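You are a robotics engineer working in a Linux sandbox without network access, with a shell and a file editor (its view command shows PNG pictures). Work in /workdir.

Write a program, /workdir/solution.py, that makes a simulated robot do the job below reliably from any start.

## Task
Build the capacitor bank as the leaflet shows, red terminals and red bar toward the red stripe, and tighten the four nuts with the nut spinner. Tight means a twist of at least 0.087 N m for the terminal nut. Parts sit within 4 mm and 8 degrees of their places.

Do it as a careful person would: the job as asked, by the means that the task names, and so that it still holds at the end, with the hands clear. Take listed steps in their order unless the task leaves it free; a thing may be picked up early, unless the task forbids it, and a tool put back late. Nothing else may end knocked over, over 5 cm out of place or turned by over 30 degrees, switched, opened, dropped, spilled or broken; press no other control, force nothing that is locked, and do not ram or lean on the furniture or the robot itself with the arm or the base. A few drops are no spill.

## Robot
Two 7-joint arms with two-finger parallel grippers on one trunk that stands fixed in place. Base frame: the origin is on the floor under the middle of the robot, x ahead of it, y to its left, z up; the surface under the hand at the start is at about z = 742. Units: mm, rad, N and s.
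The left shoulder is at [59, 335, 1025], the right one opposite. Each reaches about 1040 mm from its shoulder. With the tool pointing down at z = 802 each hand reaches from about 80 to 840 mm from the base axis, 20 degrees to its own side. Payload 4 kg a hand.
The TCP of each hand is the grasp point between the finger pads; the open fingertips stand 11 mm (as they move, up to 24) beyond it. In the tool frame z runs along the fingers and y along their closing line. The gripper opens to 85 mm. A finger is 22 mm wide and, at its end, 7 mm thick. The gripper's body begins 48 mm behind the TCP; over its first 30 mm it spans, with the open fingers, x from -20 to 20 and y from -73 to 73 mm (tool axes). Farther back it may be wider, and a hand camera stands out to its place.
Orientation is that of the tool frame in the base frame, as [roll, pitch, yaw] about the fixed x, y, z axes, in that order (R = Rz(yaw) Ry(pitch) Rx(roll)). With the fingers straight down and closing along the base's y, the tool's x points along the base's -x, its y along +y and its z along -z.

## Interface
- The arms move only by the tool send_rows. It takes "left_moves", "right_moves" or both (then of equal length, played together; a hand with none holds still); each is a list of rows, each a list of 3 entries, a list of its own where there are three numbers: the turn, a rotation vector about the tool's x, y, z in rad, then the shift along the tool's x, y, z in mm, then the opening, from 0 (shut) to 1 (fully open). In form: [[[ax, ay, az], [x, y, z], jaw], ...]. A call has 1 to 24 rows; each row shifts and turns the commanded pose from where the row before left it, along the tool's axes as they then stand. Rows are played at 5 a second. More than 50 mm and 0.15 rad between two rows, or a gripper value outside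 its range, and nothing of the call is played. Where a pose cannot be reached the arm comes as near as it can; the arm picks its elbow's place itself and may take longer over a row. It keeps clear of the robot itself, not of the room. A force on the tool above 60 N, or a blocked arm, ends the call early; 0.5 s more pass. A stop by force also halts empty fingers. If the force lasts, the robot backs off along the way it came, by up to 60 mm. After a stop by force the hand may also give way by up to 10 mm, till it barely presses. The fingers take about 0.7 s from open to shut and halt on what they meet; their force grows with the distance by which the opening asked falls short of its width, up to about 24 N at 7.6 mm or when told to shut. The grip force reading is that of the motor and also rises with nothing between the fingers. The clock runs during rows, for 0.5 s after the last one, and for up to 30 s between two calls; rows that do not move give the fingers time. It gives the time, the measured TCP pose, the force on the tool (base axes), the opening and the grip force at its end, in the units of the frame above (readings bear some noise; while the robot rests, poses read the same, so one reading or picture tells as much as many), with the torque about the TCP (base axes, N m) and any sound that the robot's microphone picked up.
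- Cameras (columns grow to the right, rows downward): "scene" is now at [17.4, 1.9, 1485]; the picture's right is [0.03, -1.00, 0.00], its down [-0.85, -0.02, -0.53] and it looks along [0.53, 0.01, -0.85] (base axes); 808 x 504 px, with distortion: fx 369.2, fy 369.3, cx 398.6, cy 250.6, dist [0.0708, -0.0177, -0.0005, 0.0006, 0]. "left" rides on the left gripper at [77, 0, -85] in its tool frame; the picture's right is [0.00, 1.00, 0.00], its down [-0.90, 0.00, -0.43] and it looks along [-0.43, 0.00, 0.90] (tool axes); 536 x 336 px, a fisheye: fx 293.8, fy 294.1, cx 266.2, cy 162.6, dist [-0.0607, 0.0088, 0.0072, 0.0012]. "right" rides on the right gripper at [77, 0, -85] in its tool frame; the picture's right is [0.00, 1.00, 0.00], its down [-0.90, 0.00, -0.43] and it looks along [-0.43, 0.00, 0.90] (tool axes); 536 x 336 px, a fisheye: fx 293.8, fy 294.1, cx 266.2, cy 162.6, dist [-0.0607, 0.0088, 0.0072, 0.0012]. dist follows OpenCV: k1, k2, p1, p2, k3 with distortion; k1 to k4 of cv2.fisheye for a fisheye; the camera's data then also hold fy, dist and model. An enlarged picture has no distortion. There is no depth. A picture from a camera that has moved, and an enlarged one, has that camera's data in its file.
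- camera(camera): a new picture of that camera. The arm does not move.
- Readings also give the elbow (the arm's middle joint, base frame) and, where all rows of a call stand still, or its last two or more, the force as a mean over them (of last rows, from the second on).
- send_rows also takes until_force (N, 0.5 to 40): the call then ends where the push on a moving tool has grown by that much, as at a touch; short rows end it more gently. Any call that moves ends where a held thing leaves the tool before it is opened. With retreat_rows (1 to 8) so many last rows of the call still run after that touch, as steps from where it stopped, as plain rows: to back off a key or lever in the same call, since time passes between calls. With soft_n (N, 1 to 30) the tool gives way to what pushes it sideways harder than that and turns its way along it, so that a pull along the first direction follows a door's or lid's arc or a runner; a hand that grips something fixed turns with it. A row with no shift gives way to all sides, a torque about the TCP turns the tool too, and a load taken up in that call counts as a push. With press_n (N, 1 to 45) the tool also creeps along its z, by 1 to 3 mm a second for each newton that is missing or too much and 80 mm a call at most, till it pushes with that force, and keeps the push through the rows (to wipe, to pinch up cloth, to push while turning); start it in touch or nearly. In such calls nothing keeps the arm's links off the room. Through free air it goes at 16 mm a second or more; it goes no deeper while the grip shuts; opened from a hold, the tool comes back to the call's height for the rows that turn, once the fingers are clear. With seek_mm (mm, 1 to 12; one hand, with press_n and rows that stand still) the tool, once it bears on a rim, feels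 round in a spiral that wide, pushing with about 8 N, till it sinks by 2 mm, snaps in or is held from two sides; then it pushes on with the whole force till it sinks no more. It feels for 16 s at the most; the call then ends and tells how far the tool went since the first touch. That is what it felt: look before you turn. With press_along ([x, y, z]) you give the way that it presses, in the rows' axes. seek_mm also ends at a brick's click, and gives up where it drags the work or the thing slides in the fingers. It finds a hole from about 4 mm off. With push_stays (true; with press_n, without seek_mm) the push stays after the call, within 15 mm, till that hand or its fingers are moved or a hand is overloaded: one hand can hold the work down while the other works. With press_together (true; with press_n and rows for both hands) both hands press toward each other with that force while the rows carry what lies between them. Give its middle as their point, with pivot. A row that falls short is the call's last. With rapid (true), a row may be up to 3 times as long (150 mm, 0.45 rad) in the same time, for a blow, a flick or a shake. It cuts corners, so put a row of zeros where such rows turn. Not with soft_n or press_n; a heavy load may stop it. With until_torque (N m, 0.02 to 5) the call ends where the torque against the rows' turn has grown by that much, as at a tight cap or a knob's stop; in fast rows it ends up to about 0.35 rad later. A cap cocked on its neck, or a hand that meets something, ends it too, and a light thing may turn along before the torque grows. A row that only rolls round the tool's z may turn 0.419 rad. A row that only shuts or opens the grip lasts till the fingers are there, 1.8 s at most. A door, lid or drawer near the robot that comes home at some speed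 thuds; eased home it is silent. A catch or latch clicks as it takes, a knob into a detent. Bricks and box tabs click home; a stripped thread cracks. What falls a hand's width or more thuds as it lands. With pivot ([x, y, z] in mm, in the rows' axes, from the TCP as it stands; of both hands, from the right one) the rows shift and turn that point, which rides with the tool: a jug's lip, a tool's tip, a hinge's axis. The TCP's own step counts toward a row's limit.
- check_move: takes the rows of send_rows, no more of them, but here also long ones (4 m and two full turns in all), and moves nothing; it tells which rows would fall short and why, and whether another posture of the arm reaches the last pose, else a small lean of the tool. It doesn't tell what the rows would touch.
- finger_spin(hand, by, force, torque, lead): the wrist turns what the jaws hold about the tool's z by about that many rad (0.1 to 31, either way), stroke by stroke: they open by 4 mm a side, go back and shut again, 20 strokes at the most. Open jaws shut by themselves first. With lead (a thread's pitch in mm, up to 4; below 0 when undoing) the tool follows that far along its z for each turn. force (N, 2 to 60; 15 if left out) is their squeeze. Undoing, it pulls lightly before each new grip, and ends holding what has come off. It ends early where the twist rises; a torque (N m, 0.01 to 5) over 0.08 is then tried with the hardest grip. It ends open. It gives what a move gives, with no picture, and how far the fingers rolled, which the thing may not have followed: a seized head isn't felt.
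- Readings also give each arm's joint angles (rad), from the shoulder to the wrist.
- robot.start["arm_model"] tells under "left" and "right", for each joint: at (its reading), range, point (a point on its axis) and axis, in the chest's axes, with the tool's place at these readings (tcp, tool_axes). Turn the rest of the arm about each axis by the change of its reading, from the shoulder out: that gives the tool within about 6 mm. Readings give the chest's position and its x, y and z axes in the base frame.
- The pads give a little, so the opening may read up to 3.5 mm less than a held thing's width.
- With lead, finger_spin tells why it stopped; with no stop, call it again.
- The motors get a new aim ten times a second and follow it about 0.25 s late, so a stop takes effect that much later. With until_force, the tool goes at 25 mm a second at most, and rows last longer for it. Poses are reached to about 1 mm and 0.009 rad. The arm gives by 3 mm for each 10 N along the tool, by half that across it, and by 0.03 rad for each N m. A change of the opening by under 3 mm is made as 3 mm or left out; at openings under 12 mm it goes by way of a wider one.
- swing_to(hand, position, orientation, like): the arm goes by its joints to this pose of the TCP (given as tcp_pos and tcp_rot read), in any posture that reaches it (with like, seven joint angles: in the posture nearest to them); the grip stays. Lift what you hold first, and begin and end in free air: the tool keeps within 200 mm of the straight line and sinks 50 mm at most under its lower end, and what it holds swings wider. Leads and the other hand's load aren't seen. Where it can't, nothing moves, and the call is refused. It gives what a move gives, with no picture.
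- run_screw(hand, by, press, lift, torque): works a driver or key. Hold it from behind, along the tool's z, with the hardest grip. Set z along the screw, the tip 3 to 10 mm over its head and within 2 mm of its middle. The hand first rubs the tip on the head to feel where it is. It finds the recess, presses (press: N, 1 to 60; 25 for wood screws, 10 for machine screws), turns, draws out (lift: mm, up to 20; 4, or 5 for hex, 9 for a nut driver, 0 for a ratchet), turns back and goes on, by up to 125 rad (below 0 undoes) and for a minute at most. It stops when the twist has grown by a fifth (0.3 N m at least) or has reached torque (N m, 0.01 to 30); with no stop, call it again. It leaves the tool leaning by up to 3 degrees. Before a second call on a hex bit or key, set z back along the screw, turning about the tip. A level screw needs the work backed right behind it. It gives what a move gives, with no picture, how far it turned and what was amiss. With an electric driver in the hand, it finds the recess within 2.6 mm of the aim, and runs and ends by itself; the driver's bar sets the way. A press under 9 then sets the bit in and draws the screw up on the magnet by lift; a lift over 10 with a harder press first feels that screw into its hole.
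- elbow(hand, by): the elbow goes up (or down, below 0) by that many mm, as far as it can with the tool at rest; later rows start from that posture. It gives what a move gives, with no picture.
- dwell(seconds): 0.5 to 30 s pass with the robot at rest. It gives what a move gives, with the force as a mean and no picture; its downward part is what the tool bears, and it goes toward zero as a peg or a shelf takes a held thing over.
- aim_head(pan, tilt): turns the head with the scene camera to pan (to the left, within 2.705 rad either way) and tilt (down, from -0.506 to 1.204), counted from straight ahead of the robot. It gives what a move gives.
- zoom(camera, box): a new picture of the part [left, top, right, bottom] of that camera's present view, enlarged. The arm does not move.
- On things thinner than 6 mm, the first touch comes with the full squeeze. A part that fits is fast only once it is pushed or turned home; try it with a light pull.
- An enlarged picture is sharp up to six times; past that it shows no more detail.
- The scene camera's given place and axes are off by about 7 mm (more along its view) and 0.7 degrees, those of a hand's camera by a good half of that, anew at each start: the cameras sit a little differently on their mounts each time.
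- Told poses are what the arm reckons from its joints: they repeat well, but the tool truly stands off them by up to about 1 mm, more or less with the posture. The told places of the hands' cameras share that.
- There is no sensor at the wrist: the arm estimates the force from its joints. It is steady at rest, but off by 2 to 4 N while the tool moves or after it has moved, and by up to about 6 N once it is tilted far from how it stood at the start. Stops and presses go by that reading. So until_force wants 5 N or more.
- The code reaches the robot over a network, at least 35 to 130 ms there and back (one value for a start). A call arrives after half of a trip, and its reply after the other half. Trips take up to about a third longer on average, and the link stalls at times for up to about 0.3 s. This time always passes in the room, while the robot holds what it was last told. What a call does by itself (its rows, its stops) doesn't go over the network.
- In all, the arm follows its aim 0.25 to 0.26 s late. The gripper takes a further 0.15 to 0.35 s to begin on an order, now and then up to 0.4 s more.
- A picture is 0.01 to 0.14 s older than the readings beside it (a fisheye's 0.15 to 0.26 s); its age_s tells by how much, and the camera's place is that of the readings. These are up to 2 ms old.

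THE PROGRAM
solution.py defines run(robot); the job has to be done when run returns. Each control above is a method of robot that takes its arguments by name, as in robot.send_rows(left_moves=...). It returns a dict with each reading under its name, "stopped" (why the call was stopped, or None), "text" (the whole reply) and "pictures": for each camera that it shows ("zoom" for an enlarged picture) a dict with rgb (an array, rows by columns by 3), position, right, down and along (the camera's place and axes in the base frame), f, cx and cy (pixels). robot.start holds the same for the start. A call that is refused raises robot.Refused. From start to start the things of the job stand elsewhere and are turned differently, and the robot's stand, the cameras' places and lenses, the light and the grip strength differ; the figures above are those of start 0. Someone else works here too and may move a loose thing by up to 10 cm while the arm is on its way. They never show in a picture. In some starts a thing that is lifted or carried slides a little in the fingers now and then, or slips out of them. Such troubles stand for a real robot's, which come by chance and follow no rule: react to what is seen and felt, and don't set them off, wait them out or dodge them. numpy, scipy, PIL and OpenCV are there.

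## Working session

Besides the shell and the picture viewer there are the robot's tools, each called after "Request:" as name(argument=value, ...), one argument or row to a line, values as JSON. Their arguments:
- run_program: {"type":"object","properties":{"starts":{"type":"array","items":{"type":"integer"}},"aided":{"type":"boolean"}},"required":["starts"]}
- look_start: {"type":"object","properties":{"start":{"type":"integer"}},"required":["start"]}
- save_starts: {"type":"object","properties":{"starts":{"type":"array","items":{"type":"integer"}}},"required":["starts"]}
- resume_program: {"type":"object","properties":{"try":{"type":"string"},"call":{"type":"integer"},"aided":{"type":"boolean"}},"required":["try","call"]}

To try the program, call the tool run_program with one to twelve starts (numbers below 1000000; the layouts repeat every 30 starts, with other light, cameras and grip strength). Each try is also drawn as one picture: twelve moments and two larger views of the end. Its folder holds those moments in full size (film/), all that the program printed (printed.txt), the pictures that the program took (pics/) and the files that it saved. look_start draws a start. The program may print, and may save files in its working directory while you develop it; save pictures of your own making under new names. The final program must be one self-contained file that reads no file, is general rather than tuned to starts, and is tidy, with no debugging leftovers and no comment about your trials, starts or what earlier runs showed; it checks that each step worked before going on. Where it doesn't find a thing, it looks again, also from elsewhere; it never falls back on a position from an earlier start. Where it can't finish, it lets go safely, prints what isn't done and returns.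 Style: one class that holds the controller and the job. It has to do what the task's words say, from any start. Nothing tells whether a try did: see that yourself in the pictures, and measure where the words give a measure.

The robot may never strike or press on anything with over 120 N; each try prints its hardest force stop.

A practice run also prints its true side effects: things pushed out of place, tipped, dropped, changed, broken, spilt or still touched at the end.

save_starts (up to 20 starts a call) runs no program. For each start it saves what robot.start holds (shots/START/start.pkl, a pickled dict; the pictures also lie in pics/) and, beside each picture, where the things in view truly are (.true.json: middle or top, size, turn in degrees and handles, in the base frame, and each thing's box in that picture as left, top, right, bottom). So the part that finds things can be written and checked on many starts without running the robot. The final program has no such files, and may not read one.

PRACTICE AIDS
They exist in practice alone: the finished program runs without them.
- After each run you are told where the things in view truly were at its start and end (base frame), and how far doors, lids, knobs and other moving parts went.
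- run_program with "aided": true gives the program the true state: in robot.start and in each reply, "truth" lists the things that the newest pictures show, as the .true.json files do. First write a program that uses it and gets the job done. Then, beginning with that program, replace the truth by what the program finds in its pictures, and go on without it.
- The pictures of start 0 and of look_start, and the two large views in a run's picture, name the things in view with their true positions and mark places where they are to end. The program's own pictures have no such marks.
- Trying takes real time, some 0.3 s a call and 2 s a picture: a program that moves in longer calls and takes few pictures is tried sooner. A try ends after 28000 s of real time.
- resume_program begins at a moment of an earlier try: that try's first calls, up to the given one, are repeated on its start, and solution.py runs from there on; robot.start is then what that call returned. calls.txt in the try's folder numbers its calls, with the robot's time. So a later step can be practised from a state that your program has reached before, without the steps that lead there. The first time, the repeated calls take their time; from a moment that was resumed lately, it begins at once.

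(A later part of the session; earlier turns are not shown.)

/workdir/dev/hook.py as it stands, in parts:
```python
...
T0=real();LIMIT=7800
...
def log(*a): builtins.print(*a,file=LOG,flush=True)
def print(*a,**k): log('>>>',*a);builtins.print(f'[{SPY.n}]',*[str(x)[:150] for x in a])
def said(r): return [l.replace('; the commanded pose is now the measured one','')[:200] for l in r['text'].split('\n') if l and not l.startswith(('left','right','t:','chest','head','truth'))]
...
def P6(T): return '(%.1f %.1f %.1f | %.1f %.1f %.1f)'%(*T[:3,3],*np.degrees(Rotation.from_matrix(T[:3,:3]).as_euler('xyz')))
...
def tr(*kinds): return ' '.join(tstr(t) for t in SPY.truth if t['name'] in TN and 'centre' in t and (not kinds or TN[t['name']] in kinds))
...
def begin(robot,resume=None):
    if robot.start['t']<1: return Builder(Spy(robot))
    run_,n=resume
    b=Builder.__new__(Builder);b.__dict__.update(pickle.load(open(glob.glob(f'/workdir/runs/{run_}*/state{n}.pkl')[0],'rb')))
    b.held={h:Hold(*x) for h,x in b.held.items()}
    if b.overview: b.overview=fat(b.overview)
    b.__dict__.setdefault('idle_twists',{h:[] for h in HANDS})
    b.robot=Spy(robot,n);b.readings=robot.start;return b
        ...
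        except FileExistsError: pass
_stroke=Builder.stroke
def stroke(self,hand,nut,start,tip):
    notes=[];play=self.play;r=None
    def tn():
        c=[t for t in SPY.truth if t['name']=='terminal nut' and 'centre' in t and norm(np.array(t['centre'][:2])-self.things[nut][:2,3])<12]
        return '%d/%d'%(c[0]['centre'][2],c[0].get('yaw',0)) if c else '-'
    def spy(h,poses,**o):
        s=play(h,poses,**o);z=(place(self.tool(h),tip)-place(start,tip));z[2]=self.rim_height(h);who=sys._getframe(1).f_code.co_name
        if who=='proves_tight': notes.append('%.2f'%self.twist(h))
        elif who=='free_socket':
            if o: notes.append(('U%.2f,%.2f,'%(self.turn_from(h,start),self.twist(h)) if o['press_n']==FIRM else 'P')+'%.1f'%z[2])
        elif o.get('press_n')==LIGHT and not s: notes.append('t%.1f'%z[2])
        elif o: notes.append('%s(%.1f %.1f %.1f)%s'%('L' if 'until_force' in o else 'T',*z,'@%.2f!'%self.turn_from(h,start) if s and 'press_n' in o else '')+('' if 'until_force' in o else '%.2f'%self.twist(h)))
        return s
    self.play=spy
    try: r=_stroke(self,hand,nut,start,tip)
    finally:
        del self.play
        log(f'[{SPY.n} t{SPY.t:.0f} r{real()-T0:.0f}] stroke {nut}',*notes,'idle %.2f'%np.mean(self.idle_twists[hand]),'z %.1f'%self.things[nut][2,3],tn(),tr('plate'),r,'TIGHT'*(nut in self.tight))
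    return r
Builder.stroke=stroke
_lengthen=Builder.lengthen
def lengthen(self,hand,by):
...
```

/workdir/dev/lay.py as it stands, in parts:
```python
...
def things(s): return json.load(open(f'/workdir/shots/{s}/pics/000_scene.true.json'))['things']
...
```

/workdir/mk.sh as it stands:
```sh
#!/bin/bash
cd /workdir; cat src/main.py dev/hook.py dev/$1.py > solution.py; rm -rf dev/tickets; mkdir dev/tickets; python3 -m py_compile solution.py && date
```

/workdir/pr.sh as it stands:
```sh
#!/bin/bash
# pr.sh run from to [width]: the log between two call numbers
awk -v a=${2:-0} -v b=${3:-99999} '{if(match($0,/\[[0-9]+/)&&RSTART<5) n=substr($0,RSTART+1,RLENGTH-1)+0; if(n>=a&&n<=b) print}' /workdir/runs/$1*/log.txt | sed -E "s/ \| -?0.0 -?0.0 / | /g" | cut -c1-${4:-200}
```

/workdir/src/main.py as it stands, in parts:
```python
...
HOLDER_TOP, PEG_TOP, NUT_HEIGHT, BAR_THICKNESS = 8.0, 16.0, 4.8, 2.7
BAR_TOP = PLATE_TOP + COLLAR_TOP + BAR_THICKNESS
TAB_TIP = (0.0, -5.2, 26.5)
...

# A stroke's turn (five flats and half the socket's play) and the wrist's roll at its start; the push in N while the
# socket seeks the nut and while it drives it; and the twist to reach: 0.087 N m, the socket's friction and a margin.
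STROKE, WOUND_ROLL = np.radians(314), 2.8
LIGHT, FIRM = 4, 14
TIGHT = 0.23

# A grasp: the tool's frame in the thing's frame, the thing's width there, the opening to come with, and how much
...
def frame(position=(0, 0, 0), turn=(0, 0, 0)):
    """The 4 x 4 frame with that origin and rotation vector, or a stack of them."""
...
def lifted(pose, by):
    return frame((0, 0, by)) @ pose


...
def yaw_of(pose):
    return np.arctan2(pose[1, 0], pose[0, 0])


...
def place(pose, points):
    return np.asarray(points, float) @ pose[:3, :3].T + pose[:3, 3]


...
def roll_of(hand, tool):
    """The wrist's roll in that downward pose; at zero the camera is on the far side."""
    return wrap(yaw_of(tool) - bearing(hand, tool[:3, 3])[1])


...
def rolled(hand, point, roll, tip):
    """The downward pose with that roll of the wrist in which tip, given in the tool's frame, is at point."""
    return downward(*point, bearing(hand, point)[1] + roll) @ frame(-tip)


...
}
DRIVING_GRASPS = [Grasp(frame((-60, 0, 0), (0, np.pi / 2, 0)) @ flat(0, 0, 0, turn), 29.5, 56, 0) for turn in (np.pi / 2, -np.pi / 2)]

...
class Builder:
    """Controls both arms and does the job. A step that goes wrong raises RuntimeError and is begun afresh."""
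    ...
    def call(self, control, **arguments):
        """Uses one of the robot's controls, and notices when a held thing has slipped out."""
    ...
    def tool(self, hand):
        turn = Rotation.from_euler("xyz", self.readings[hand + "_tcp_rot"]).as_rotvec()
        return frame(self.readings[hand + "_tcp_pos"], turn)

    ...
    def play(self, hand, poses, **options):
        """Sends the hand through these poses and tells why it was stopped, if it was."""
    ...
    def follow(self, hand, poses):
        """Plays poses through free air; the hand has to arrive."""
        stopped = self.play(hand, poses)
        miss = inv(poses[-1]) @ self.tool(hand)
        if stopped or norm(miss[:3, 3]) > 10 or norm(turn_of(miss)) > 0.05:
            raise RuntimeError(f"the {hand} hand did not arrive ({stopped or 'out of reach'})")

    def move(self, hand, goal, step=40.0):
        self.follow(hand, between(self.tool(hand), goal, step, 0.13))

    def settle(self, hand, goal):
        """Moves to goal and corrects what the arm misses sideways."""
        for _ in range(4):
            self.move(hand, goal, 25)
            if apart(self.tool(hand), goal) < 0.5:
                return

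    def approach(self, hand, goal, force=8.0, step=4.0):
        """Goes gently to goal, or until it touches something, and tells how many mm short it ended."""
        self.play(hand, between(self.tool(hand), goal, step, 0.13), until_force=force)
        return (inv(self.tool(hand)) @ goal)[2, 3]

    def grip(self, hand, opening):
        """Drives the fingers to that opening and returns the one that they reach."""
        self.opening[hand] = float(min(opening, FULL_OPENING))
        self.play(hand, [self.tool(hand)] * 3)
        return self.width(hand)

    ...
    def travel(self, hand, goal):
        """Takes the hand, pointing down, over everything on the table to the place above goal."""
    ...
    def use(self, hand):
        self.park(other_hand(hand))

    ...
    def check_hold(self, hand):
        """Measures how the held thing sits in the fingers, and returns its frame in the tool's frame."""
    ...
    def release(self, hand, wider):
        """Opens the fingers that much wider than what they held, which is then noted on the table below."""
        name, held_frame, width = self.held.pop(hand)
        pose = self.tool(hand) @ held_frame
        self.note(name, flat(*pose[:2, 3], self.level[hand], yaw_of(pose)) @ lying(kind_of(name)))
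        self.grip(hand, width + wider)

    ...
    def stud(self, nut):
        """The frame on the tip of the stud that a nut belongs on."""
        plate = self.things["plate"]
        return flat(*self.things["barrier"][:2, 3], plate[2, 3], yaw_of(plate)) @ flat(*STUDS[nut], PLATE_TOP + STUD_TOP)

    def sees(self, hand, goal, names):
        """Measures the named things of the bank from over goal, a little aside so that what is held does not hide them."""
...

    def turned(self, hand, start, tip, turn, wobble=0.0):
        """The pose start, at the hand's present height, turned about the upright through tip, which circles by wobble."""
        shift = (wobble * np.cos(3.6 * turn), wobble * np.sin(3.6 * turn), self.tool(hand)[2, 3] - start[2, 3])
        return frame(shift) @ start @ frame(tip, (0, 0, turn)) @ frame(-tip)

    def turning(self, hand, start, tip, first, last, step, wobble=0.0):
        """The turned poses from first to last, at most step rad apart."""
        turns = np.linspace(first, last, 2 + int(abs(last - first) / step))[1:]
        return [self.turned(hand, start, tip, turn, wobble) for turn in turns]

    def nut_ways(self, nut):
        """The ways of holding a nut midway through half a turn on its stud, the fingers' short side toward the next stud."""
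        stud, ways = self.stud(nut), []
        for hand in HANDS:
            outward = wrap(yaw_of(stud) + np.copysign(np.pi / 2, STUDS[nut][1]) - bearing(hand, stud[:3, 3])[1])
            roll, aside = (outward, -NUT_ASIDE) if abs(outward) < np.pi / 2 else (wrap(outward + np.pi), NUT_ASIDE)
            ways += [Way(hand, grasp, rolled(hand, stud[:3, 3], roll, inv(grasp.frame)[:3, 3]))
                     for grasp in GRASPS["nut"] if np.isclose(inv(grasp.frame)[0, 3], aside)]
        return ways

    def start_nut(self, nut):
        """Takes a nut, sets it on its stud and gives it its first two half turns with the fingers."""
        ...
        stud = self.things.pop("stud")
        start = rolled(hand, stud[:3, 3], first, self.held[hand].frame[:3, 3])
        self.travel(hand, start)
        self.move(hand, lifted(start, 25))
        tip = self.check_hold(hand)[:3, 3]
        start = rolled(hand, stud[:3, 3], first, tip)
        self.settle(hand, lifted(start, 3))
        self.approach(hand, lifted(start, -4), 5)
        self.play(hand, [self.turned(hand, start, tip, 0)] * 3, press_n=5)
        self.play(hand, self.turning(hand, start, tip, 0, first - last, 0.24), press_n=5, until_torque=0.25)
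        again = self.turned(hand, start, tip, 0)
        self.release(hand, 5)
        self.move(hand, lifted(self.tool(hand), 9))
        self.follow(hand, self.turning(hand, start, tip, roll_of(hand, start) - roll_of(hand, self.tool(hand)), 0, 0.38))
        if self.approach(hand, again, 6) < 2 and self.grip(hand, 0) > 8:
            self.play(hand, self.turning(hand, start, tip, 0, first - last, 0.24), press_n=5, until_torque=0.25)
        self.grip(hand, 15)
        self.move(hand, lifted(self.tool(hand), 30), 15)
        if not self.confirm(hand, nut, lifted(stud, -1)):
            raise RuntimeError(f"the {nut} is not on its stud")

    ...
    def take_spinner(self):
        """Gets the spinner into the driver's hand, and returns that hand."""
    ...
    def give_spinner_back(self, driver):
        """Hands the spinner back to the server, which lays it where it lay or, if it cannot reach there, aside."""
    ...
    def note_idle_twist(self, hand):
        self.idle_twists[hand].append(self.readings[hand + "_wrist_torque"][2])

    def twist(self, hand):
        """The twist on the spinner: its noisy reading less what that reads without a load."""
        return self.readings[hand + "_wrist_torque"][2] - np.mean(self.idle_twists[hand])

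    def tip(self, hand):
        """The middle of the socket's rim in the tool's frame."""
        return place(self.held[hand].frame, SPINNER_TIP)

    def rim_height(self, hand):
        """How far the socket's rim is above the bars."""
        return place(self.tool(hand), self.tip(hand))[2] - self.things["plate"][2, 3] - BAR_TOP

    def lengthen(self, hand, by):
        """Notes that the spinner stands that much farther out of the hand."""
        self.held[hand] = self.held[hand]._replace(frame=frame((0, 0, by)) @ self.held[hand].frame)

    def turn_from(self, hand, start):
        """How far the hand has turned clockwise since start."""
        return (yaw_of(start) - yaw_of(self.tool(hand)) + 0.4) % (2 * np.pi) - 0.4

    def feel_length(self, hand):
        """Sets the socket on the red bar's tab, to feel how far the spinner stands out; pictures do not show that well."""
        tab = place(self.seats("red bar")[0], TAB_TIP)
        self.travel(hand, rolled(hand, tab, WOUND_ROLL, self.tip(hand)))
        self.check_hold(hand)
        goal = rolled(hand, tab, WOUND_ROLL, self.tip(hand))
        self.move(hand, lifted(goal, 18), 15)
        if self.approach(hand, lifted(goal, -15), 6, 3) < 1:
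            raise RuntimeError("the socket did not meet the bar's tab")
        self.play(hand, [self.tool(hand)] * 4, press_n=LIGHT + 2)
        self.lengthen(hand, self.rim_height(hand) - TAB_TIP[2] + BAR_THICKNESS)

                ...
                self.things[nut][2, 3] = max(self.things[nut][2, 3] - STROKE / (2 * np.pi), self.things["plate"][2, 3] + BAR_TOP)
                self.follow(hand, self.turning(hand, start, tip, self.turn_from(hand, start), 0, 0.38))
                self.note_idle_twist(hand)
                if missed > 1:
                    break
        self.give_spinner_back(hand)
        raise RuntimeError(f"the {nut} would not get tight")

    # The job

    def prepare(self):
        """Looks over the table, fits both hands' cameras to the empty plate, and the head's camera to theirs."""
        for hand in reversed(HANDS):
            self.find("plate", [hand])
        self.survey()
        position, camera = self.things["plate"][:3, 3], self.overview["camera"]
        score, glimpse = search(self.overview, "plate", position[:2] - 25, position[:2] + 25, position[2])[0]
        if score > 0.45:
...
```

```bash
cd /workdir && cat dev/base.py | head -80 | cut -c1-200; cat dev/x1.py | cut -c1-260 | head -50
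```

```text
import numpy as np, pickle, cv2, time
from scipy.spatial.transform import Rotation as Ro
np.set_printoptions(precision=3,suppress=True,linewidth=200)
def rz(a): return Ro.from_rotvec([0,0,a]).as_matrix()
def rx(a): return Ro.from_rotvec([a,0,0]).as_matrix()
def ry(a): return Ro.from_rotvec([0,a,0]).as_matrix()
DOWN=np.diag([-1.,1,-1])
class B:
    def __init__(s,robot):
        s.r=robot; s.last=robot.start; s.log=[]; s.jaw={h:min(1,s.last[h+'_width']/85) for h in('left','right')}
    def call(s,name,**k):
        t=time.time()
        r=getattr(s.r,name)(**k)
        if 'left_tcp_pos' in r and 'right_tcp_pos' in r: s.last=r
        s.dt=time.time()-t
        return r
    def pose(s,h): return np.array(s.last[h+'_tcp_pos']),Ro.from_euler('xyz',s.last[h+'_tcp_rot']).as_matrix()
    def rows(s,h,p,R,jaw=None,step=40,turn=.12,start=None):
        p0,R0=start or s.pose(h); p=np.array(p,float)
        if jaw is None: jaw=s.jaw[h]
        rv=Ro.from_matrix(R0.T@R).as_rotvec()
        n=int(max(1,np.ceil(np.linalg.norm(p-p0)/step),np.ceil(np.linalg.norm(rv)/turn)))
        out=[];Rc=R0
        for i in range(n):
            out.append([list(rv/n),list(Rc.T@(p-p0)/n),jaw]); Rc=Rc@Ro.from_rotvec(rv/n).as_matrix()
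        return [[[float(x) for x in a],[float(x) for x in b],float(c)] for a,b,c in out]
    def move(s,h,p,R=None,jaw=None,step=40,turn=.12,**k):
        if R is None: R=s.pose(h)[1]
        rows=s.rows(h,p,R,jaw,step,turn)
        if jaw is not None: s.jaw[h]=jaw
        for i in range(0,len(rows),24):
            r=s.call('send_rows',**{h+'_moves':rows[i:i+24]},**k)
            if r['stopped']: print('STOP',r['stopped']);break
        q,Q=s.pose(h)
        print('move',h,np.array(p),'err',q-p,Ro.from_matrix(R.T@Q).as_rotvec(),'F',r[h+'_force'],'w',r[h+'_width'],'q7',r[h+'_joint angles'][-1],'t',r['t'],'dt %.1f'%s.dt,list(r.get('pictures',{})))
        return r
    def zoom(s,cam,box,tag=''):
        r=s.call('zoom',camera=cam,box=[float(b) for b in box]);p=r['pictures']['zoom']
        s.log.append(dict(tag=tag,cam=cam,pic=p,last={k:v for k,v in s.last.items() if k not in('pictures','text')},truth=r.get('truth')))
        return p
    def zoom_at(s,h,P,w=90,tag=''):
        p,R=s.pose(h)
        d=R.T@(np.array(P)-p)-[77,0,-85]
        c=np.array([d[1],d@[-.903,0,-.43],d@[-.43,0,.903]])
        th=np.arctan2(np.hypot(c[0],c[1]),c[2]);u=c[:2]/max(1e-9,np.hypot(c[0],c[1]))*th*(1-.0607*th*th)*294+[266.2,162.6]
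        hh=w*336/536
        u[0]=np.clip(u[0],w/2,536-w/2);u[1]=np.clip(u[1],hh/2,336-hh/2)
        return s.zoom(h,[u[0]-w/2,u[1]-hh/2,u[0]+w/2,u[1]+hh/2],tag)
    def save(s,n='log.pkl'): pickle.dump(s.log,open(n,'wb'))
SH={'left':np.array([59,335.]),'right':np.array([59,-335.])}
def wrap(a): return (a+np.pi)%(2*np.pi)-np.pi
def down(phi): return rz(phi-np.pi)@DOWN
def az(h,p): return np.arctan2(p[1]-SH[h][1],p[0]-SH[h][0])
class C(B):
    def __init__(s,robot):
        B.__init__(s,robot); s.cmd={h:s.pose(h) for h in SH}
    def path(s,h,poses,jaw=None,**k):
        rows=[];p0,R0=s.cmd[h]
        if jaw is not None: s.jaw[h]=jaw
        for p,R in poses:
            rows.append([[float(x) for x in Ro.from_matrix(R0.T@R).as_rotvec()],[float(x) for x in R0.T@(p-p0)],float(s.jaw[h])]);p0,R0=p,R
        for i in range(0,len(rows),24):
            r=s.call('send_rows',**{h+'_moves':rows[i:i+24]},**k)
            if r['stopped']: print('STOP',r['stopped']);break
        s.cmd[h]=(p0,R0)
        q,Q=s.pose(h)
        if r['stopped'] or np.linalg.norm(q-p0)>3 or k: s.cmd[h]=(q,Q); print('   note:',s.notes(r))
        if s.verbose: print('mv',h,p0,'err',q-p0,Ro.from_matrix(R0.T@Q).as_rotvec(),'F',r[h+'_force'],'w',r[h+'_width'],'q',r[h+'_joint angles'],'t',r['t'])
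        return r
    verbose=True
    def go(s,h,p,phi=None,q7=None,step=45,**k):
        p=np.array(p,float);p0,R0=s.cmd[h]
        f0=np.arctan2(R0[1,0],R0[0,0]); now=s.last[h+'_joint angles'][6]*(1 if h=='right' else -1)
        a0=wrap(f0-az(h,p0)-now)+now
        if q7 is None: q7=wrap((f0 if phi is None else phi)-az(h,p))
        f0=a0+az(h,p0);f1=q7+az(h,p)
        n=int(max(1,np.ceil(np.linalg.norm(p-p0)/step),np.ceil(abs(f1-f0)/.14)))
        return s.path(h,[(p0+(p-p0)*t,down(f0+(f1-f0)*t)) for t in np.arange(1,n+1)/n],**k)
    def line(s,h,p,R=None,step=45,turn=.14,**k):
        p=np.array(p,float);p0,R0=s.cmd[h]
def install(b,name,seats_of,entry,opening):
    b.find(name)
    ease,hand,grasp,seat=b.plan(name,seats_of());k=[np.allclose(s,seat) for s in seats_of()].index(True)
    if hand not in b.correction: b.find('plate',hand)
    b.use(hand)
    assert b.pick(hand,name,grasp)
    b.check_hold(hand)
    goal=seats_of()[k]@grasp
    b.travel(hand,goal@frame((-50,0,0)))
    v=b.look(hand,b.things['plate'][:3,3]+[0,0,50*(kind_of(name)!='capacitor')],95);v['gripper'].append((b.tool(hand)@b.held[hand][1],SOLIDS[kind_of(name)]))
    for n in (['plate'] if 'capa' in name else ['plate','capacitor 1','capacitor 2'] if name=='barrier' else ['plate','barrier']): b.measure(hand,n,v)
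    seat=seats_of()[k]
    b.move(hand,lifted(seat@grasp,max(entry+8,CRUISE-(seat@grasp)[2,3])));b.move(hand,lifted(seat@grasp,entry+8))
    b.check_hold(hand)
    goal=seat@inv(b.held[hand][1])
    b.settle(hand,lifted(goal,entry+2));print('settled',P6(inv(lifted(goal,entry+2))@b.tool(hand)))
    b.lower(hand,lifted(goal,-3));print('seat err',P6(inv(seat)@b.tool(hand)@b.held[hand][1]))
    b.let_go(hand,opening);b.mounted.append(name);b.things[name]=seat
    b.measure(hand,name,b.look(hand,seat[:3,3]+[0,0,80*('capa' in name)],60))
    print('rel plate',P6(inv(b.things['plate'])@b.things[name]))
    mark(b,name);return hand
def run(robot):
    b=begin(robot)
    try:
        b.survey();b.find('plate');mark(b,'plate')
        P=lambda:b.things['plate']
        install(b,'capacitor 1',lambda:[P()@flat(-31,0,4)],25,62)
        install(b,'capacitor 2',lambda:[P()@flat(31,0,4)],25,62)
        def mid():
            a,c=(b.things[f'capacitor {i}'][:3,3] for i in(1,2));m=(a+c)/2
            return flat(m[0],m[1],P()[2,3]+84,np.arctan2(*(c-a)[1::-1]))
        install(b,'barrier',lambda:[mid(),mid()@flat(0,0,0,np.pi)],16,14)
        def bar(r):
            B=b.things['barrier'];B=B@flat(0,0,0,np.pi*(np.cos(yaw_of(B)-yaw_of(P()))<0))
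            return [B@flat(0,0,5.3,np.pi*r)@flat(0,-11,0)]
        install(b,'red bar',lambda:bar(0),10.7,10)
        h=install(b,'blue bar',lambda:bar(1),10.7,10)
        snap(b,h,'bank',P()[:3,3]+[0,0,90],60)
    except Exception: traceback.print_exc(file=sys.stdout)
```

```bash
cd /workdir && python3 - <<'E'
s=open('src/main.py').read()
def rep(a,b,n=1):
    global s
    assert s.count(a)==n,(a,s.count(a))
    s=s.replace(a,b)
rep('''# A stroke's turn (five flats and half the socket's play) and the wrist's roll at its start; the push in N while the
# socket seeks the nut and while it drives it; and the twist to reach: 0.087 N m, the socket's friction and a margin.
STROKE, WOUND_ROLL = np.radians(314), 2.8
LIGHT, FIRM = 4, 14
TIGHT = 0.23
''','''# A stroke's turn (five flats and half the socket's play) and the wrist's roll at its start; the push, in N, that keeps
# the bank from turning on the mat; and the twist to reach: 0.087 N m, the socket's friction and a margin for the noise.
STROKE, WOUND_ROLL = np.radians(314), 2.8
PUSH, TIGHT = 11, 0.22
''')
rep("frame((-60, 0, 0), (0, np.pi / 2, 0))","frame((-49, 0, 0), (0, np.pi / 2, 0))")
a=s.index("    def turned(self, hand, start, tip, turn, wobble=0.0):");b=s.index("    def nut_ways(self, nut):")
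s=s[:a]+'''    def turn(self, hand, tip, by, step, wobble=0.0, **options):
        """Turns the hand clockwise about tip from where it stands, step rad a row; tip spirals out by wobble and in again."""
        parts = np.linspace(0, 1, 3 + int(abs(by) / step))[1:]
        shifts = wobble * np.sin(np.pi * parts) * np.array([np.cos(3.6 * by * parts), np.sin(3.6 * by * parts), 0 * parts])
        return self.play(hand, [self.tool(hand) @ frame(tip + shift, (0, 0, by * part)) @ frame(-tip)
                                for part, shift in zip(parts, shifts.T)], **options)

    def turn_from(self, hand, start):
        """How far the hand has turned clockwise since start."""
        return (yaw_of(start) - yaw_of(self.tool(hand)) + 0.4) % (2 * np.pi) - 0.4

'''+s[b:]
rep('''        self.play(hand, [self.turned(hand, start, tip, 0)] * 3, press_n=5)
        self.play(hand, self.turning(hand, start, tip, 0, first - last, 0.24), press_n=5, until_torque=0.25)
        again = self.turned(hand, start, tip, 0)
        self.release(hand, 5)
        self.move(hand, lifted(self.tool(hand), 9))
        self.follow(hand, self.turning(hand, start, tip, roll_of(hand, start) - roll_of(hand, self.tool(hand)), 0, 0.38))
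        if self.approach(hand, again, 6) < 2 and self.grip(hand, 0) > 8:
            self.play(hand, self.turning(hand, start, tip, 0, first - last, 0.24), press_n=5, until_torque=0.25)
''','''        self.play(hand, [lifted(start, self.tool(hand)[2, 3] - start[2, 3])] * 3, press_n=5)
        self.turn(hand, tip, first - last, 0.24, press_n=5, until_torque=0.25)
        again = lifted(start, self.tool(hand)[2, 3] - start[2, 3])
        self.release(hand, 5)
        self.move(hand, lifted(self.tool(hand), 9))
        self.turn(hand, tip, -self.turn_from(hand, start), 0.38)
        self.settle(hand, lifted(again, 7))
        if self.approach(hand, again, 6) < 2 and self.grip(hand, 0) > 8:
            self.turn(hand, tip, first - last, 0.24, press_n=5, until_torque=0.25)
''')
rep('''    def turn_from(self, hand, start):
        """How far the hand has turned clockwise since start."""
        return (yaw_of(start) - yaw_of(self.tool(hand)) + 0.4) % (2 * np.pi) - 0.4

    def feel_length''','''    def feel_length''')
a=s.index("        self.play(hand, [self.tool(hand)] * 4, press_n=LIGHT + 2)");b=s.index("    # The job\n")
s=s[:a]+'''        self.play(hand, [self.tool(hand)] * 4, press_n=PUSH)
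        self.lengthen(hand, self.rim_height(hand) - TAB_TIP[2] + BAR_THICKNESS)

    def proves_tight(self, hand, start):
        """Turns on in small steps until the mean of the twist's readings is clearly high or low."""
        twists = []
        while len(twists) < 30 and self.turn_from(hand, start) < STROKE + 0.2:
            self.turn(hand, self.tip(hand), 0.04, 0.1, press_n=PUSH + 3)
            twists.append(self.twist(hand))
            if len(twists) >= 7 and np.mean(twists[-7:]) > TIGHT:
                return True
            if len(twists) >= 4 and np.mean(twists[-4:]) < 0.1:
                break
        return False

    def is_free(self, hand):
        """Whether the socket comes off the nut: lifted and set down a little aside, it then stands on the nut or its stud."""
        bottom = self.tool(hand)
        self.play(hand, [lifted(bottom, rise) for rise in (2, 5, 9, 11)] + [lifted(bottom, 11) @ frame((0, 4, 0))])
        self.play(hand, [self.tool(hand)] * 5, press_n=6)
        return self.tool(hand)[2, 3] - bottom[2, 3] > NUT_HEIGHT / 2

    def stroke(self, hand, nut, start):
        """Sets the socket on the nut and turns until the stroke ends or the nut is tight; tells whether it went over the nut.

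        If the socket stands on the nut, it turns it by friction, and circles a little to find the flats.
        """
        self.approach(hand, lifted(start, -13), 5, 2)
        for _ in range(5):
            left, wobble = STROKE - self.turn_from(hand, start), 1.2 * (self.rim_height(hand) > NUT_HEIGHT / 2)
            if nut not in self.tight and left > 0.2:
                limit = float(np.clip(TIGHT + 0.04 - self.twist(hand), 0.1, 0.4))
                if self.turn(hand, self.tip(hand), left, 0.25, wobble, press_n=PUSH, until_torque=limit) and self.proves_tight(hand, start):
                    self.tight.append(nut)
        engaged = self.rim_height(hand) < NUT_HEIGHT / 2
        self.lengthen(hand, min(self.rim_height(hand), 0))
        if engaged:
            self.turn(hand, self.tip(hand), -0.35, 0.1, press_n=PUSH)
        if nut in self.tight:
            self.is_free(hand)
        self.move(hand, lifted(self.tool(hand), 15 - self.rim_height(hand)), 5)
        self.note_idle_twist(hand)
        return engaged

    def tighten(self, nut):
        """Runs a started nut down with the spinner until it is tight, looking at nut and socket again every few strokes."""
        if nut not in self.mounted:
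            self.start_nut(nut)
        hand, missed = self.take_spinner(), 0
        self.use(hand)
        self.feel_length(hand)
        for _ in range(8):
            if not self.sees(hand, rolled(hand, self.things[nut][:3, 3], WOUND_ROLL, self.tip(hand)), [nut]):
                self.mounted.remove(nut)
                raise RuntimeError(f"the {nut} is not seen on its stud")
            self.check_hold(hand)
            start = rolled(hand, np.r_[self.things[nut][:2, 3], self.stud(nut)[2, 3] + 4], WOUND_ROLL, self.tip(hand))
            self.travel(hand, start)
            for height in (15, 10, 6, 3):
                self.move(hand, lifted(start, height))
                self.note_idle_twist(hand)
            for _ in range(4):
                missed = 0 if self.stroke(hand, nut, start) else missed + 1
                if nut in self.tight:
                    return
                self.things[nut][2, 3] = max(self.things[nut][2, 3] - 0.75, self.things["plate"][2, 3] + BAR_TOP)
                self.turn(hand, self.tip(hand), -self.turn_from(hand, start), 0.38)
                self.move(hand, lifted(start, 1))
                self.note_idle_twist(hand)
                if missed > 1:
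                    break
        self.give_spinner_back(hand)
        raise RuntimeError(f"the {nut} would not get tight")

'''+s[b:]
open('src/main.py','w').write(s)
h=open('dev/hook.py').read()
a=h.index("_stroke=Builder.stroke");b=h.index("_lengthen=")
h=h[:a]+'''_stroke=Builder.stroke
def tnut(b,nut):
    c=[t for t in SPY.truth if t['name']=='terminal nut' and 'centre' in t and norm(np.array(t['centre'][:2])-b.things[nut][:2,3])<12]
    return '%d/%d'%(c[0]['centre'][2],c[0].get('yaw',0)) if c else '-'
def stroke(self,hand,nut,start):
    notes=[];play=self.play;r=None;tip=self.tip(hand);before=tnut(self,nut)
    def spy(h,poses,**o):
        s=play(h,poses,**o);z=(place(self.tool(h),tip)-place(start,tip));z[2]=self.rim_height(h);who=[sys._getframe(k).f_code.co_name for k in(1,2)]
        if 'proves_tight' in who: notes.append('%.2f'%self.twist(h))
        elif 'is_free' in who: notes.append('P(%.1f %.1f %.1f)'%(*z,) if o else 'up%.1f<%s>'%(z[2],tnut(self,nut)))
        elif 'until_force' in o: notes.append('L(%.1f %.1f %.1f)'%(*z,))
        elif 'until_torque' in o: notes.append('T(%.1f %.1f %.1f)%s%.2f'%(*z,'@%.2f!'%self.turn_from(h,start) if s else '',self.twist(h)))
        elif o: notes.append('U%.2f'%self.twist(h))
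        return s
    self.play=spy
    try: r=_stroke(self,hand,nut,start)
    finally:
        del self.play
        log(f'[{SPY.n} t{SPY.t:.0f} r{real()-T0:.0f}] stroke {nut}',before,*notes,'idle %.2f'%np.mean(self.idle_twists[hand]),tnut(self,nut),tr('plate'),r,'TIGHT'*(nut in self.tight))
    return r
Builder.stroke=stroke
'''+h[b:]
open('dev/hook.py','w').write(h)
E
cat > dev/x11.py <<'E'
def run(robot):
    global LIMIT
    b=begin(robot,('021_start161',465));LIMIT=real()-T0+1300;h='left';nut='nut 1'
    def raw(rows,**o): b.call('send_rows',left_moves=[[list(map(float,a)),list(map(float,s)),0.] for a,s in rows],**o)
    Z=(0,0,0)
    try:
        log('replay took',real()-T0)
        b.take_spinner();b.feel_length(h)
        b.sees(h,rolled(h,b.things[nut][:3,3],WOUND_ROLL,b.tip(h)),[nut]);b.check_hold(h);tip=b.tip(h)
        start=rolled(h,np.r_[b.things[nut][:2,3],b.stud(nut)[2,3]+4],WOUND_ROLL,tip);b.travel(h,start)
        def say(tag):
            z=place(inv(start),place(b.tool(h),tip))-tip;r=b.readings
            log(f'[{SPY.n} t{SPY.t:.0f} r{real()-T0:.0f}] {tag}: tip {z[:2]} rim {b.rim_height(h):.1f}',P6(inv(start)@b.tool(h)),'F',r[h+'_force'],'T',r[h+'_wrist_torque'],tnut(b,nut),said(r)[1:] if r.get('stopped') else '')
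        for k in(15,8,3): b.move(h,lifted(start,k));b.note_idle_twist(h)
        for a in(0,.35,.7):
            S=start@frame(tip,(0,0,a))@frame(-tip);b.move(h,lifted(S,1));b.approach(h,lifted(S,-13),5,2);say(f'landed {a}');raw([(Z,Z)]*3,press_n=8);say('pressed')
            if b.rim_height(h)<3: break
            b.move(h,lifted(S,1))
        raw([(Z,(0,2,0))]*2+[(Z,Z)],press_n=11);say('shifted 4 under press')
        b.call('dwell',seconds=.5);say('dwell')
        raw([(Z,Z)]*2,press_n=11);say('pressed again')
        raw([(Z,(0,0,-4))]*4);say('lifted 16')
        for off in(0,1.5,2.5,4):
            G=S@frame((0,off,0));b.move(h,lifted(G,1));b.move(h,lifted(G,0));say(f'over {off}');raw([(Z,Z)]*6,press_n=6);say('pressed down');raw([(Z,(0,0,-4))]*3)
        b.move(h,lifted(start,20))
        b.tighten(nut);log(tr())
        b.tighten('nut 2');log(tr())
    except BaseException as e: log(traceback.format_exc()[-300:]);print('EXC',repr(e))
E
./mk.sh x11
```

```text
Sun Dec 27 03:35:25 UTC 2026
```

Request:
resume_program(
  try="021_start161",
  call=465,
  aided=true,
)

```text
start 161: the program ran to its end; ended at 1119 s after 206 calls; force stops 0; side effects: kb driver is still touched; picture: runs/023_start161/film.png
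truly, at the start (base frame, mm): capacitor clamp plate middle [476.0, -17.0, 756.0], turned -94.0 degrees; brown stud capacitor middle [480.0, 173.0, 790.0], turned 164.0 degrees; brown stud capacitor middle [650.0, 72.0, 790.0], turned 152.0 degrees; cream insulating barrier middle [363.0, -222.0, 753.0], turned -13.0 degrees; red bus bar middle [693.0, -32.0, 755.0], turned 83.0 degrees; blue bus bar middle [358.0, -41.0, 755.0], turned -92.0 degrees; terminal nut middle [577.0, 13.0, 760.0], turned -90.0 degrees; terminal nut middle [577.0, -29.0, 760.0], turned -90.0 degrees; terminal nut middle [577.0, -71.0, 760.0], turned -90.0 degrees; terminal nut middle [577.0, -113.0, 760.0], turned -90.0 degrees; nut spinner middle [555.0, -195.0, 757.0], turned 17.0 degrees; wooden peg holder middle [577.0, -50.0, 752.0], turned -90.0 degrees; yellow test lead middle [445.0, -473.0, 744.0]; green test lead middle [335.0, -473.0, 744.0]
truly, at the end (base frame, mm): capacitor clamp plate middle [476.0, -18.0, 756.0], turned -94.0 degrees; brown stud capacitor middle [479.0, 13.0, 795.0], turned -91.0 degrees; brown stud capacitor middle [473.0, -49.0, 795.0], turned -92.0 degrees; cream insulating barrier middle [476.0, -17.0, 838.0], turned 84.0 degrees; red bus bar middle [465.0, -16.0, 846.0], turned -96.0 degrees; blue bus bar middle [487.0, -17.0, 846.0], turned 85.0 degrees; terminal nut middle [468.0, 13.0, 837.0], turned -28.0 degrees; terminal nut middle [484.0, -49.0, 843.0], turned 177.0 degrees; terminal nut middle [462.0, -48.0, 843.0], turned 122.0 degrees; terminal nut middle [490.0, 13.0, 842.0], turned -2.0 degrees; nut spinner middle [467.0, 16.0, 950.0], turned 117.0 degrees; wooden peg holder middle [577.0, -50.0, 752.0], turned -90.0 degrees; capacitor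 bank leaflet middle [828.0, -115.0, 874.0], turned -88.0 degrees; green test lead middle [335.0, -473.0, 744.0]; yellow test lead middle [445.0, -473.0, 744.0]
[671] EXC SystemError('real-time limit of the trial')
```

```bash
cd /workdir; head -1 runs/023_start161/log.txt; ./pr.sh 023_start161 465 9999 400 | grep -v -E "fit |sees|approach|grip|candidates|plan|sight" | sed -E 's/plate\(/P(/; s/,756\|/|/' | cut -c1-330
```

```text
replay took 1.7299999999959255
[485 t772 r86] check_hold right -> (-0.0 0.2 14.5 | 180.0 -0.1 -0.8) [134.28  -1.58  14.84]
[485 t772 r86] pick spinner <right (0.0 0.0 13.5 | 180.0 0.0 0.0) -> (366.6 -326.2 1030.0 | -180.0 0.0 -100.0)> -> None
[490 t786 r127] check_hold right -> (-0.0 -0.4 14.4 | -180.0 -0.4 -0.0) [134.27  -0.51  15.36]
[501 t808 r178] hand_over left grasp (412.7 -66.2 1079.0 | 180.0 -0.3 -10.1) -> None
[504 t814 r192] take_spinner -> left
[510 t825 r218] check_hold left -> (0.6 -0.1 49.0 | -23.8 -89.0 -66.2) [  1.46  -2.14 183.28]
   [513] lengthen 1.8 -> [  1.46  -2.14 185.09]
[521 t836 r253] check_hold left -> (0.4 0.0 50.8 | -15.0 -89.0 -75.0) [  0.95  -2.17 185.09]
[528 t844 r274] landed 0: tip [-0.67  0.31] rim 9.2 (-0.3 -0.5 2.8 | -0.3 -0.1 -0.1) F [-0.5, 0.2, -0.4] T [0.02, 0.09, 0.01] 842/-3 []
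[529 t845 r278] pressed: tip [-0.75  0.07] rim 9.0 (-0.4 -0.6 3.0 | -0.2 -0.1 -0.1) F [-1.2, 0.9, 8.9] T [0.13, 0.29, 0.02] 842/-3 
[532 t849 r291] landed 0.35: tip [-0.19 -0.34] rim -0.5 (-0.6 -0.4 12.5 | 0.1 -0.1 19.9) F [-0.8, 1.6, 0.7] T [-0.27, -0.01, 0.09] 842/-6 
[533 t850 r296] pressed: tip [-0.33 -0.31] rim -0.5 (-0.8 -0.4 12.5 | 0.1 -0.1 19.9) F [-1.5, 2.4, 8.2] T [-0.19, 0.16, 0.06] 842/-6 
[534 t851 r301] shifted 4 under press: tip [-0.53 -0.29] rim -0.6 (-1.7 1.7 12.6 | 0.8 -0.1 20.1) F [-3.6, 2.6, 11.1] T [-0.19, 0.51, 0.01] 842/-7 
[535 t852 r305] dwell: tip [-0.48  0.03] rim -0.6 (-1.8 1.8 12.6 | 0.7 -0.1 20.0) F [-3.7, 2.6, 11.0] T [-0.2, 0.51, 0.01] 842/-7 
[536 t853 r308] pressed again: tip [-0.48  0.03] rim -0.6 (-1.8 1.8 12.6 | 0.7 -0.1 20.0) F [-3.7, 2.6, 11.0] T [-0.21, 0.5, 0.01] 842/-7 
[537 t854 r312] lifted 16: tip [-0.63  2.86] rim 9.5 (-2.1 3.4 2.5 | 0.4 0.1 20.0) F [-1.8, 1.9, 0.9] T [-0.39, -0.04, -0.12] 843/-8 
[539 t856 r316] over 0: tip [ 0.3  -0.39] rim 11.0 (-0.3 -1.1 1.0 | -0.1 0.0 20.0) F [-2.0, 1.8, 0.5] T [-0.22, -0.19, -0.01] 842/-8 
[540 t858 r321] pressed down: tip [ 0.11 -0.23] rim -0.6 (-0.9 -0.9 12.6 | -0.0 0.1 20.0) F [-3.1, 2.4, 3.3] T [-0.21, 0.09, 0.0] 842/-8 
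[543 t861 r329] over 1.5: tip [-0.85  1.25] rim 11.5 (-1.4 0.5 0.5 | -0.1 0.0 20.0) F [-0.2, 0.3, -0.4] T [-0.04, 0.16, 0.01] 842/-8 
[544 t862 r334] pressed down: tip [-0.29  1.49] rim 9.1 (-0.9 0.8 2.9 | -0.1 0.0 20.0) F [-0.7, 0.9, 5.0] T [-0.04, 0.25, -0.01] 842/-8 
[547 t865 r342] over 2.5: tip [-1.39  2.68] rim 12.2 (-2.0 1.9 -0.2 | -0.1 0.0 20.0) F [-0.9, 0.9, 0.6] T [0.0, 0.2, 0.16] 842/-8 
[548 t867 r347] pressed down: tip [-0.68  1.85] rim 9.0 (-1.3 1.3 3.0 | 20.0) F [-1.2, 1.9, 6.3] T [-0.06, 0.48, 0.11] 842/-8 
[551 t870 r356] over 4: tip [-1.88  4.03] rim 12.7 (-2.5 3.3 -0.7 | -0.1 0.0 20.2) F [-0.5, 0.8, -1.4] T [-0.32, 0.04, -0.01] 842/-8 
[552 t872 r362] pressed down: tip [-2.06  3.92] rim 9.1 (-2.6 3.2 2.9 | -0.1 0.0 20.0) F [-0.7, 1.1, 6.0] T [-0.02, 0.34, -0.19] 842/-8 
[554 t874 r369] take_spinner -> left
[560 t879 r387] check_hold left -> (0.3 -0.2 50.8 | -38.1 -89.3 -51.9) [  1.32  -1.41 185.1 ]
   [563] lengthen -0.0 -> [  1.32  -1.41 185.09]
[571 t890 r423] check_hold left -> (0.2 -0.0 50.8 | -33.9 -89.2 -56.1) [  1.27  -1.63 185.08]
   [580] lengthen -0.6 -> [  1.27  -1.63 184.49]
[582 t911 r509] stroke nut 1 842/-8 L(-0.2 -0.7 9.2) T(0.1 -0.6 -0.6)-0.01 U-0.03 idle -0.02 842/75 P(476,-17|-94,0) True 
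[588 t930 r591] stroke nut 1 842/8 L(-0.3 1.4 9.7) T(0.8 -0.7 9.0)-0.03 idle -0.04 842/54 P(476,-17|-94,0) False 
[594 t949 r664] stroke nut 1 842/-25 L(0.7 0.4 9.6) T(0.0 0.0 8.8)0.20 idle -0.03 841/22 P(476,-17|-94,0) False 
[604 t964 r712] check_hold left -> (0.6 0.6 50.2 | -77.4 -89.1 -12.6) [  2.72   0.09 184.48]
[614 t983 r769] stroke nut 1 842/-72 L(0.0 -0.0 9.6) T(0.4 -0.1 8.5)0.02 idle -0.03 841/-24 P(476,-17|-94,0) False 
[624 t998 r817] check_hold left -> (0.7 0.6 50.2 | -72.7 -89.1 -17.3) [  2.75  -0.09 184.48]
[634 t1017 r890] stroke nut 1 841/11 L(0.1 0.0 0.0) T(0.1 -0.2 0.1)0.13 U-0.09 idle -0.04 841/76 P(476,-18|-94,0) True 
[640 t1044 r1018] stroke nut 1 841/79 L(-0.0 0.3 -0.1) T(0.5 0.0 0.1)0.23 U-0.06 idle -0.04 840/135 P(476,-18|-94,0) True 
   [645] lengthen -0.1 -> [  2.75  -0.09 184.39]
[647 t1065 r1112] stroke nut 1 840/135 L(-0.6 -0.1 7.1) T(0.3 -0.1 -0.1)0.01 U0.02 idle -0.05 839/-164 P(476,-18|-94,0) True 
[653 t1087 r1222] stroke nut 1 839/-164 L(-0.6 -0.7 6.4) T(-0.1 -1.2 5.5)0.17 idle -0.04 838/-116 P(476,-18|-94,0) False 
[663 t1103 r1276] check_hold left -> (0.5 0.7 50.1 | -64.4 -89.3 -25.6) [  2.    -0.07 184.4 ]
[671 t1119 r1324] stroke nut 1 838/-116 L(-0.0 -0.4 5.5) T(-0.5 -0.0 0.3)@4.90!-0.08 idle -0.03 837/-28 P(476,-18|-94,0) None 
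rguments)
                    ~~~~~~~~~~~~~~~~~~~~~~~~~~~~^^^^^^^^^^^^^
  File "solution.py", line 1564, in g
    if real()-T0>LIMIT: raise SystemError('real-time limit of the trial')
                        ^^^^^^^^^^^^^^^^^^^^^^^^^^^^^^^^^^^^^^^^^^^^^^^^^
SystemError: real-time limit of the trial

>>> EXC SystemError('real-time limit of the trial')
```

```bash
cd /workdir && ls runs/021_start161 | grep -v -E "^f[0-9]|^c[0-9]|state" ; for s in 151 152 153 154 155 156 157 158 159 160 161; do echo "== $s"; grep -E "T:nut\(.*,83[0-9]\|" runs/021_start$s/log.txt | sed -E 's/.*\[([0-9]+)\] fit.*T:nut\((.*)\)/\1:\2/' | uniq | tail -9 | tr '\n' ' '; grep -o "T:plate.*" runs/021_start$s/log.txt | tail -1; done
```

```text
calls.txt
film
film.png
log.txt
pics
printed.txt
solution.py
== 151
972:421,103,838|-44,0 993:421,103,838|76,0 1105:413,108,837|-164,0 1168:398,126,837|-98,0 1170:412,109,837|-170,0 1187:397,126,837|-98,0 1189:411,109,837|-169,0 1208:397,126,837|-98,0 1210:411,109,837|-169,0 T:plate(383,95,756|-134,0)
== 152
557:412,126,839|-68,0 576:412,126,838|2,0 671:385,186,839|-64,0 747:407,189,839|-95,0 862:389,125,839|-59,0 T:plate(396,158,756|97,0)
== 153
728:511,171,839|28,0 749:510,171,839|149,0 770:511,171,838|-92,0 791:511,171,837|29,0 833:511,170,837|-93,0 1022:519,192,839|-4,0 1043:520,192,838|91,0 1064:520,192,838|-149,0 1184:519,191,837|-120,0 T:plate(509,221,756|-51,0)
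== 154
1290:427,-48,832|125,0 1294:427,-48,832|125,0 1296:427,-48,832|125,0 1300:427,-48,832|125,0 1302:427,-48,832|125,0 1306:427,-48,832|125,0 1308:427,-48,832|125,0 1312:427,-48,832|125,0 1314:427,-48,832|125,0 T:plate(447,253,756|-111,0)
== 155
595:382,-58,838|-160,0 T:plate(392,-91,756|-82,0)
== 156
1427:435,20,837|-123,0 1433:435,20,837|-123,0 1435:435,20,837|-123,0 1441:435,20,837|-123,0 1443:435,20,837|-123,0 1456:416,31,837|-59,0 1458:435,20,837|-123,0 1465:385,-22,837|27,0 1467:404,-32,837|-27,0 T:plate(410,-1,756|-121,0)
== 157
831:340,124,839|-158,0 858:338,124,838|-69,0 903:338,124,837|61,0 T:plate(319,94,756|-116,0)
== 158
1065:355,-26,838|-161,0 1084:355,-26,837|-3,0 1121:351,-35,837|50,0 1125:351,-35,837|50,0 1129:351,-35,837|50,0 1133:351,-35,837|50,0 1137:351,-35,837|50,0 1147:351,-35,837|50,0 1151:351,-35,837|50,0 T:plate(364,-2,756|-92,0)
== 159
734:465,-83,839|-21,0 831:446,-81,839|-55,0 852:446,-82,838|25,0 873:446,-82,838|121,0 1005:470,-19,839|-67,0 1089:447,-18,837|-27,0 1091:469,-18,837|-41,0 1098:448,-80,837|-40,0 1100:470,-79,837|-16,0 T:plate(459,-49,756|-89,0)
== 160
667:451,-88,838|-118,0 709:453,-85,838|-125,0 827:429,-25,839|-158,0 846:429,-26,838|-56,0 874:428,-24,837|4,0 1172:448,-20,839|-114,0 1211:447,-21,839|52,0 1230:447,-21,838|150,0 T:plate(436,-49,756|96,0)
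== 161
837:483,-48,838|120,0 1100:466,16,837|-74,0 1102:488,12,837|-18,0 1120:466,17,837|-72,0 1122:487,13,837|-16,0 1143:465,16,837|-71,0 1145:487,13,837|-14,0 1152:464,-47,837|-29,0 1154:486,-46,837|-54,0 T:plate(476,-16,756|-92,0)
```

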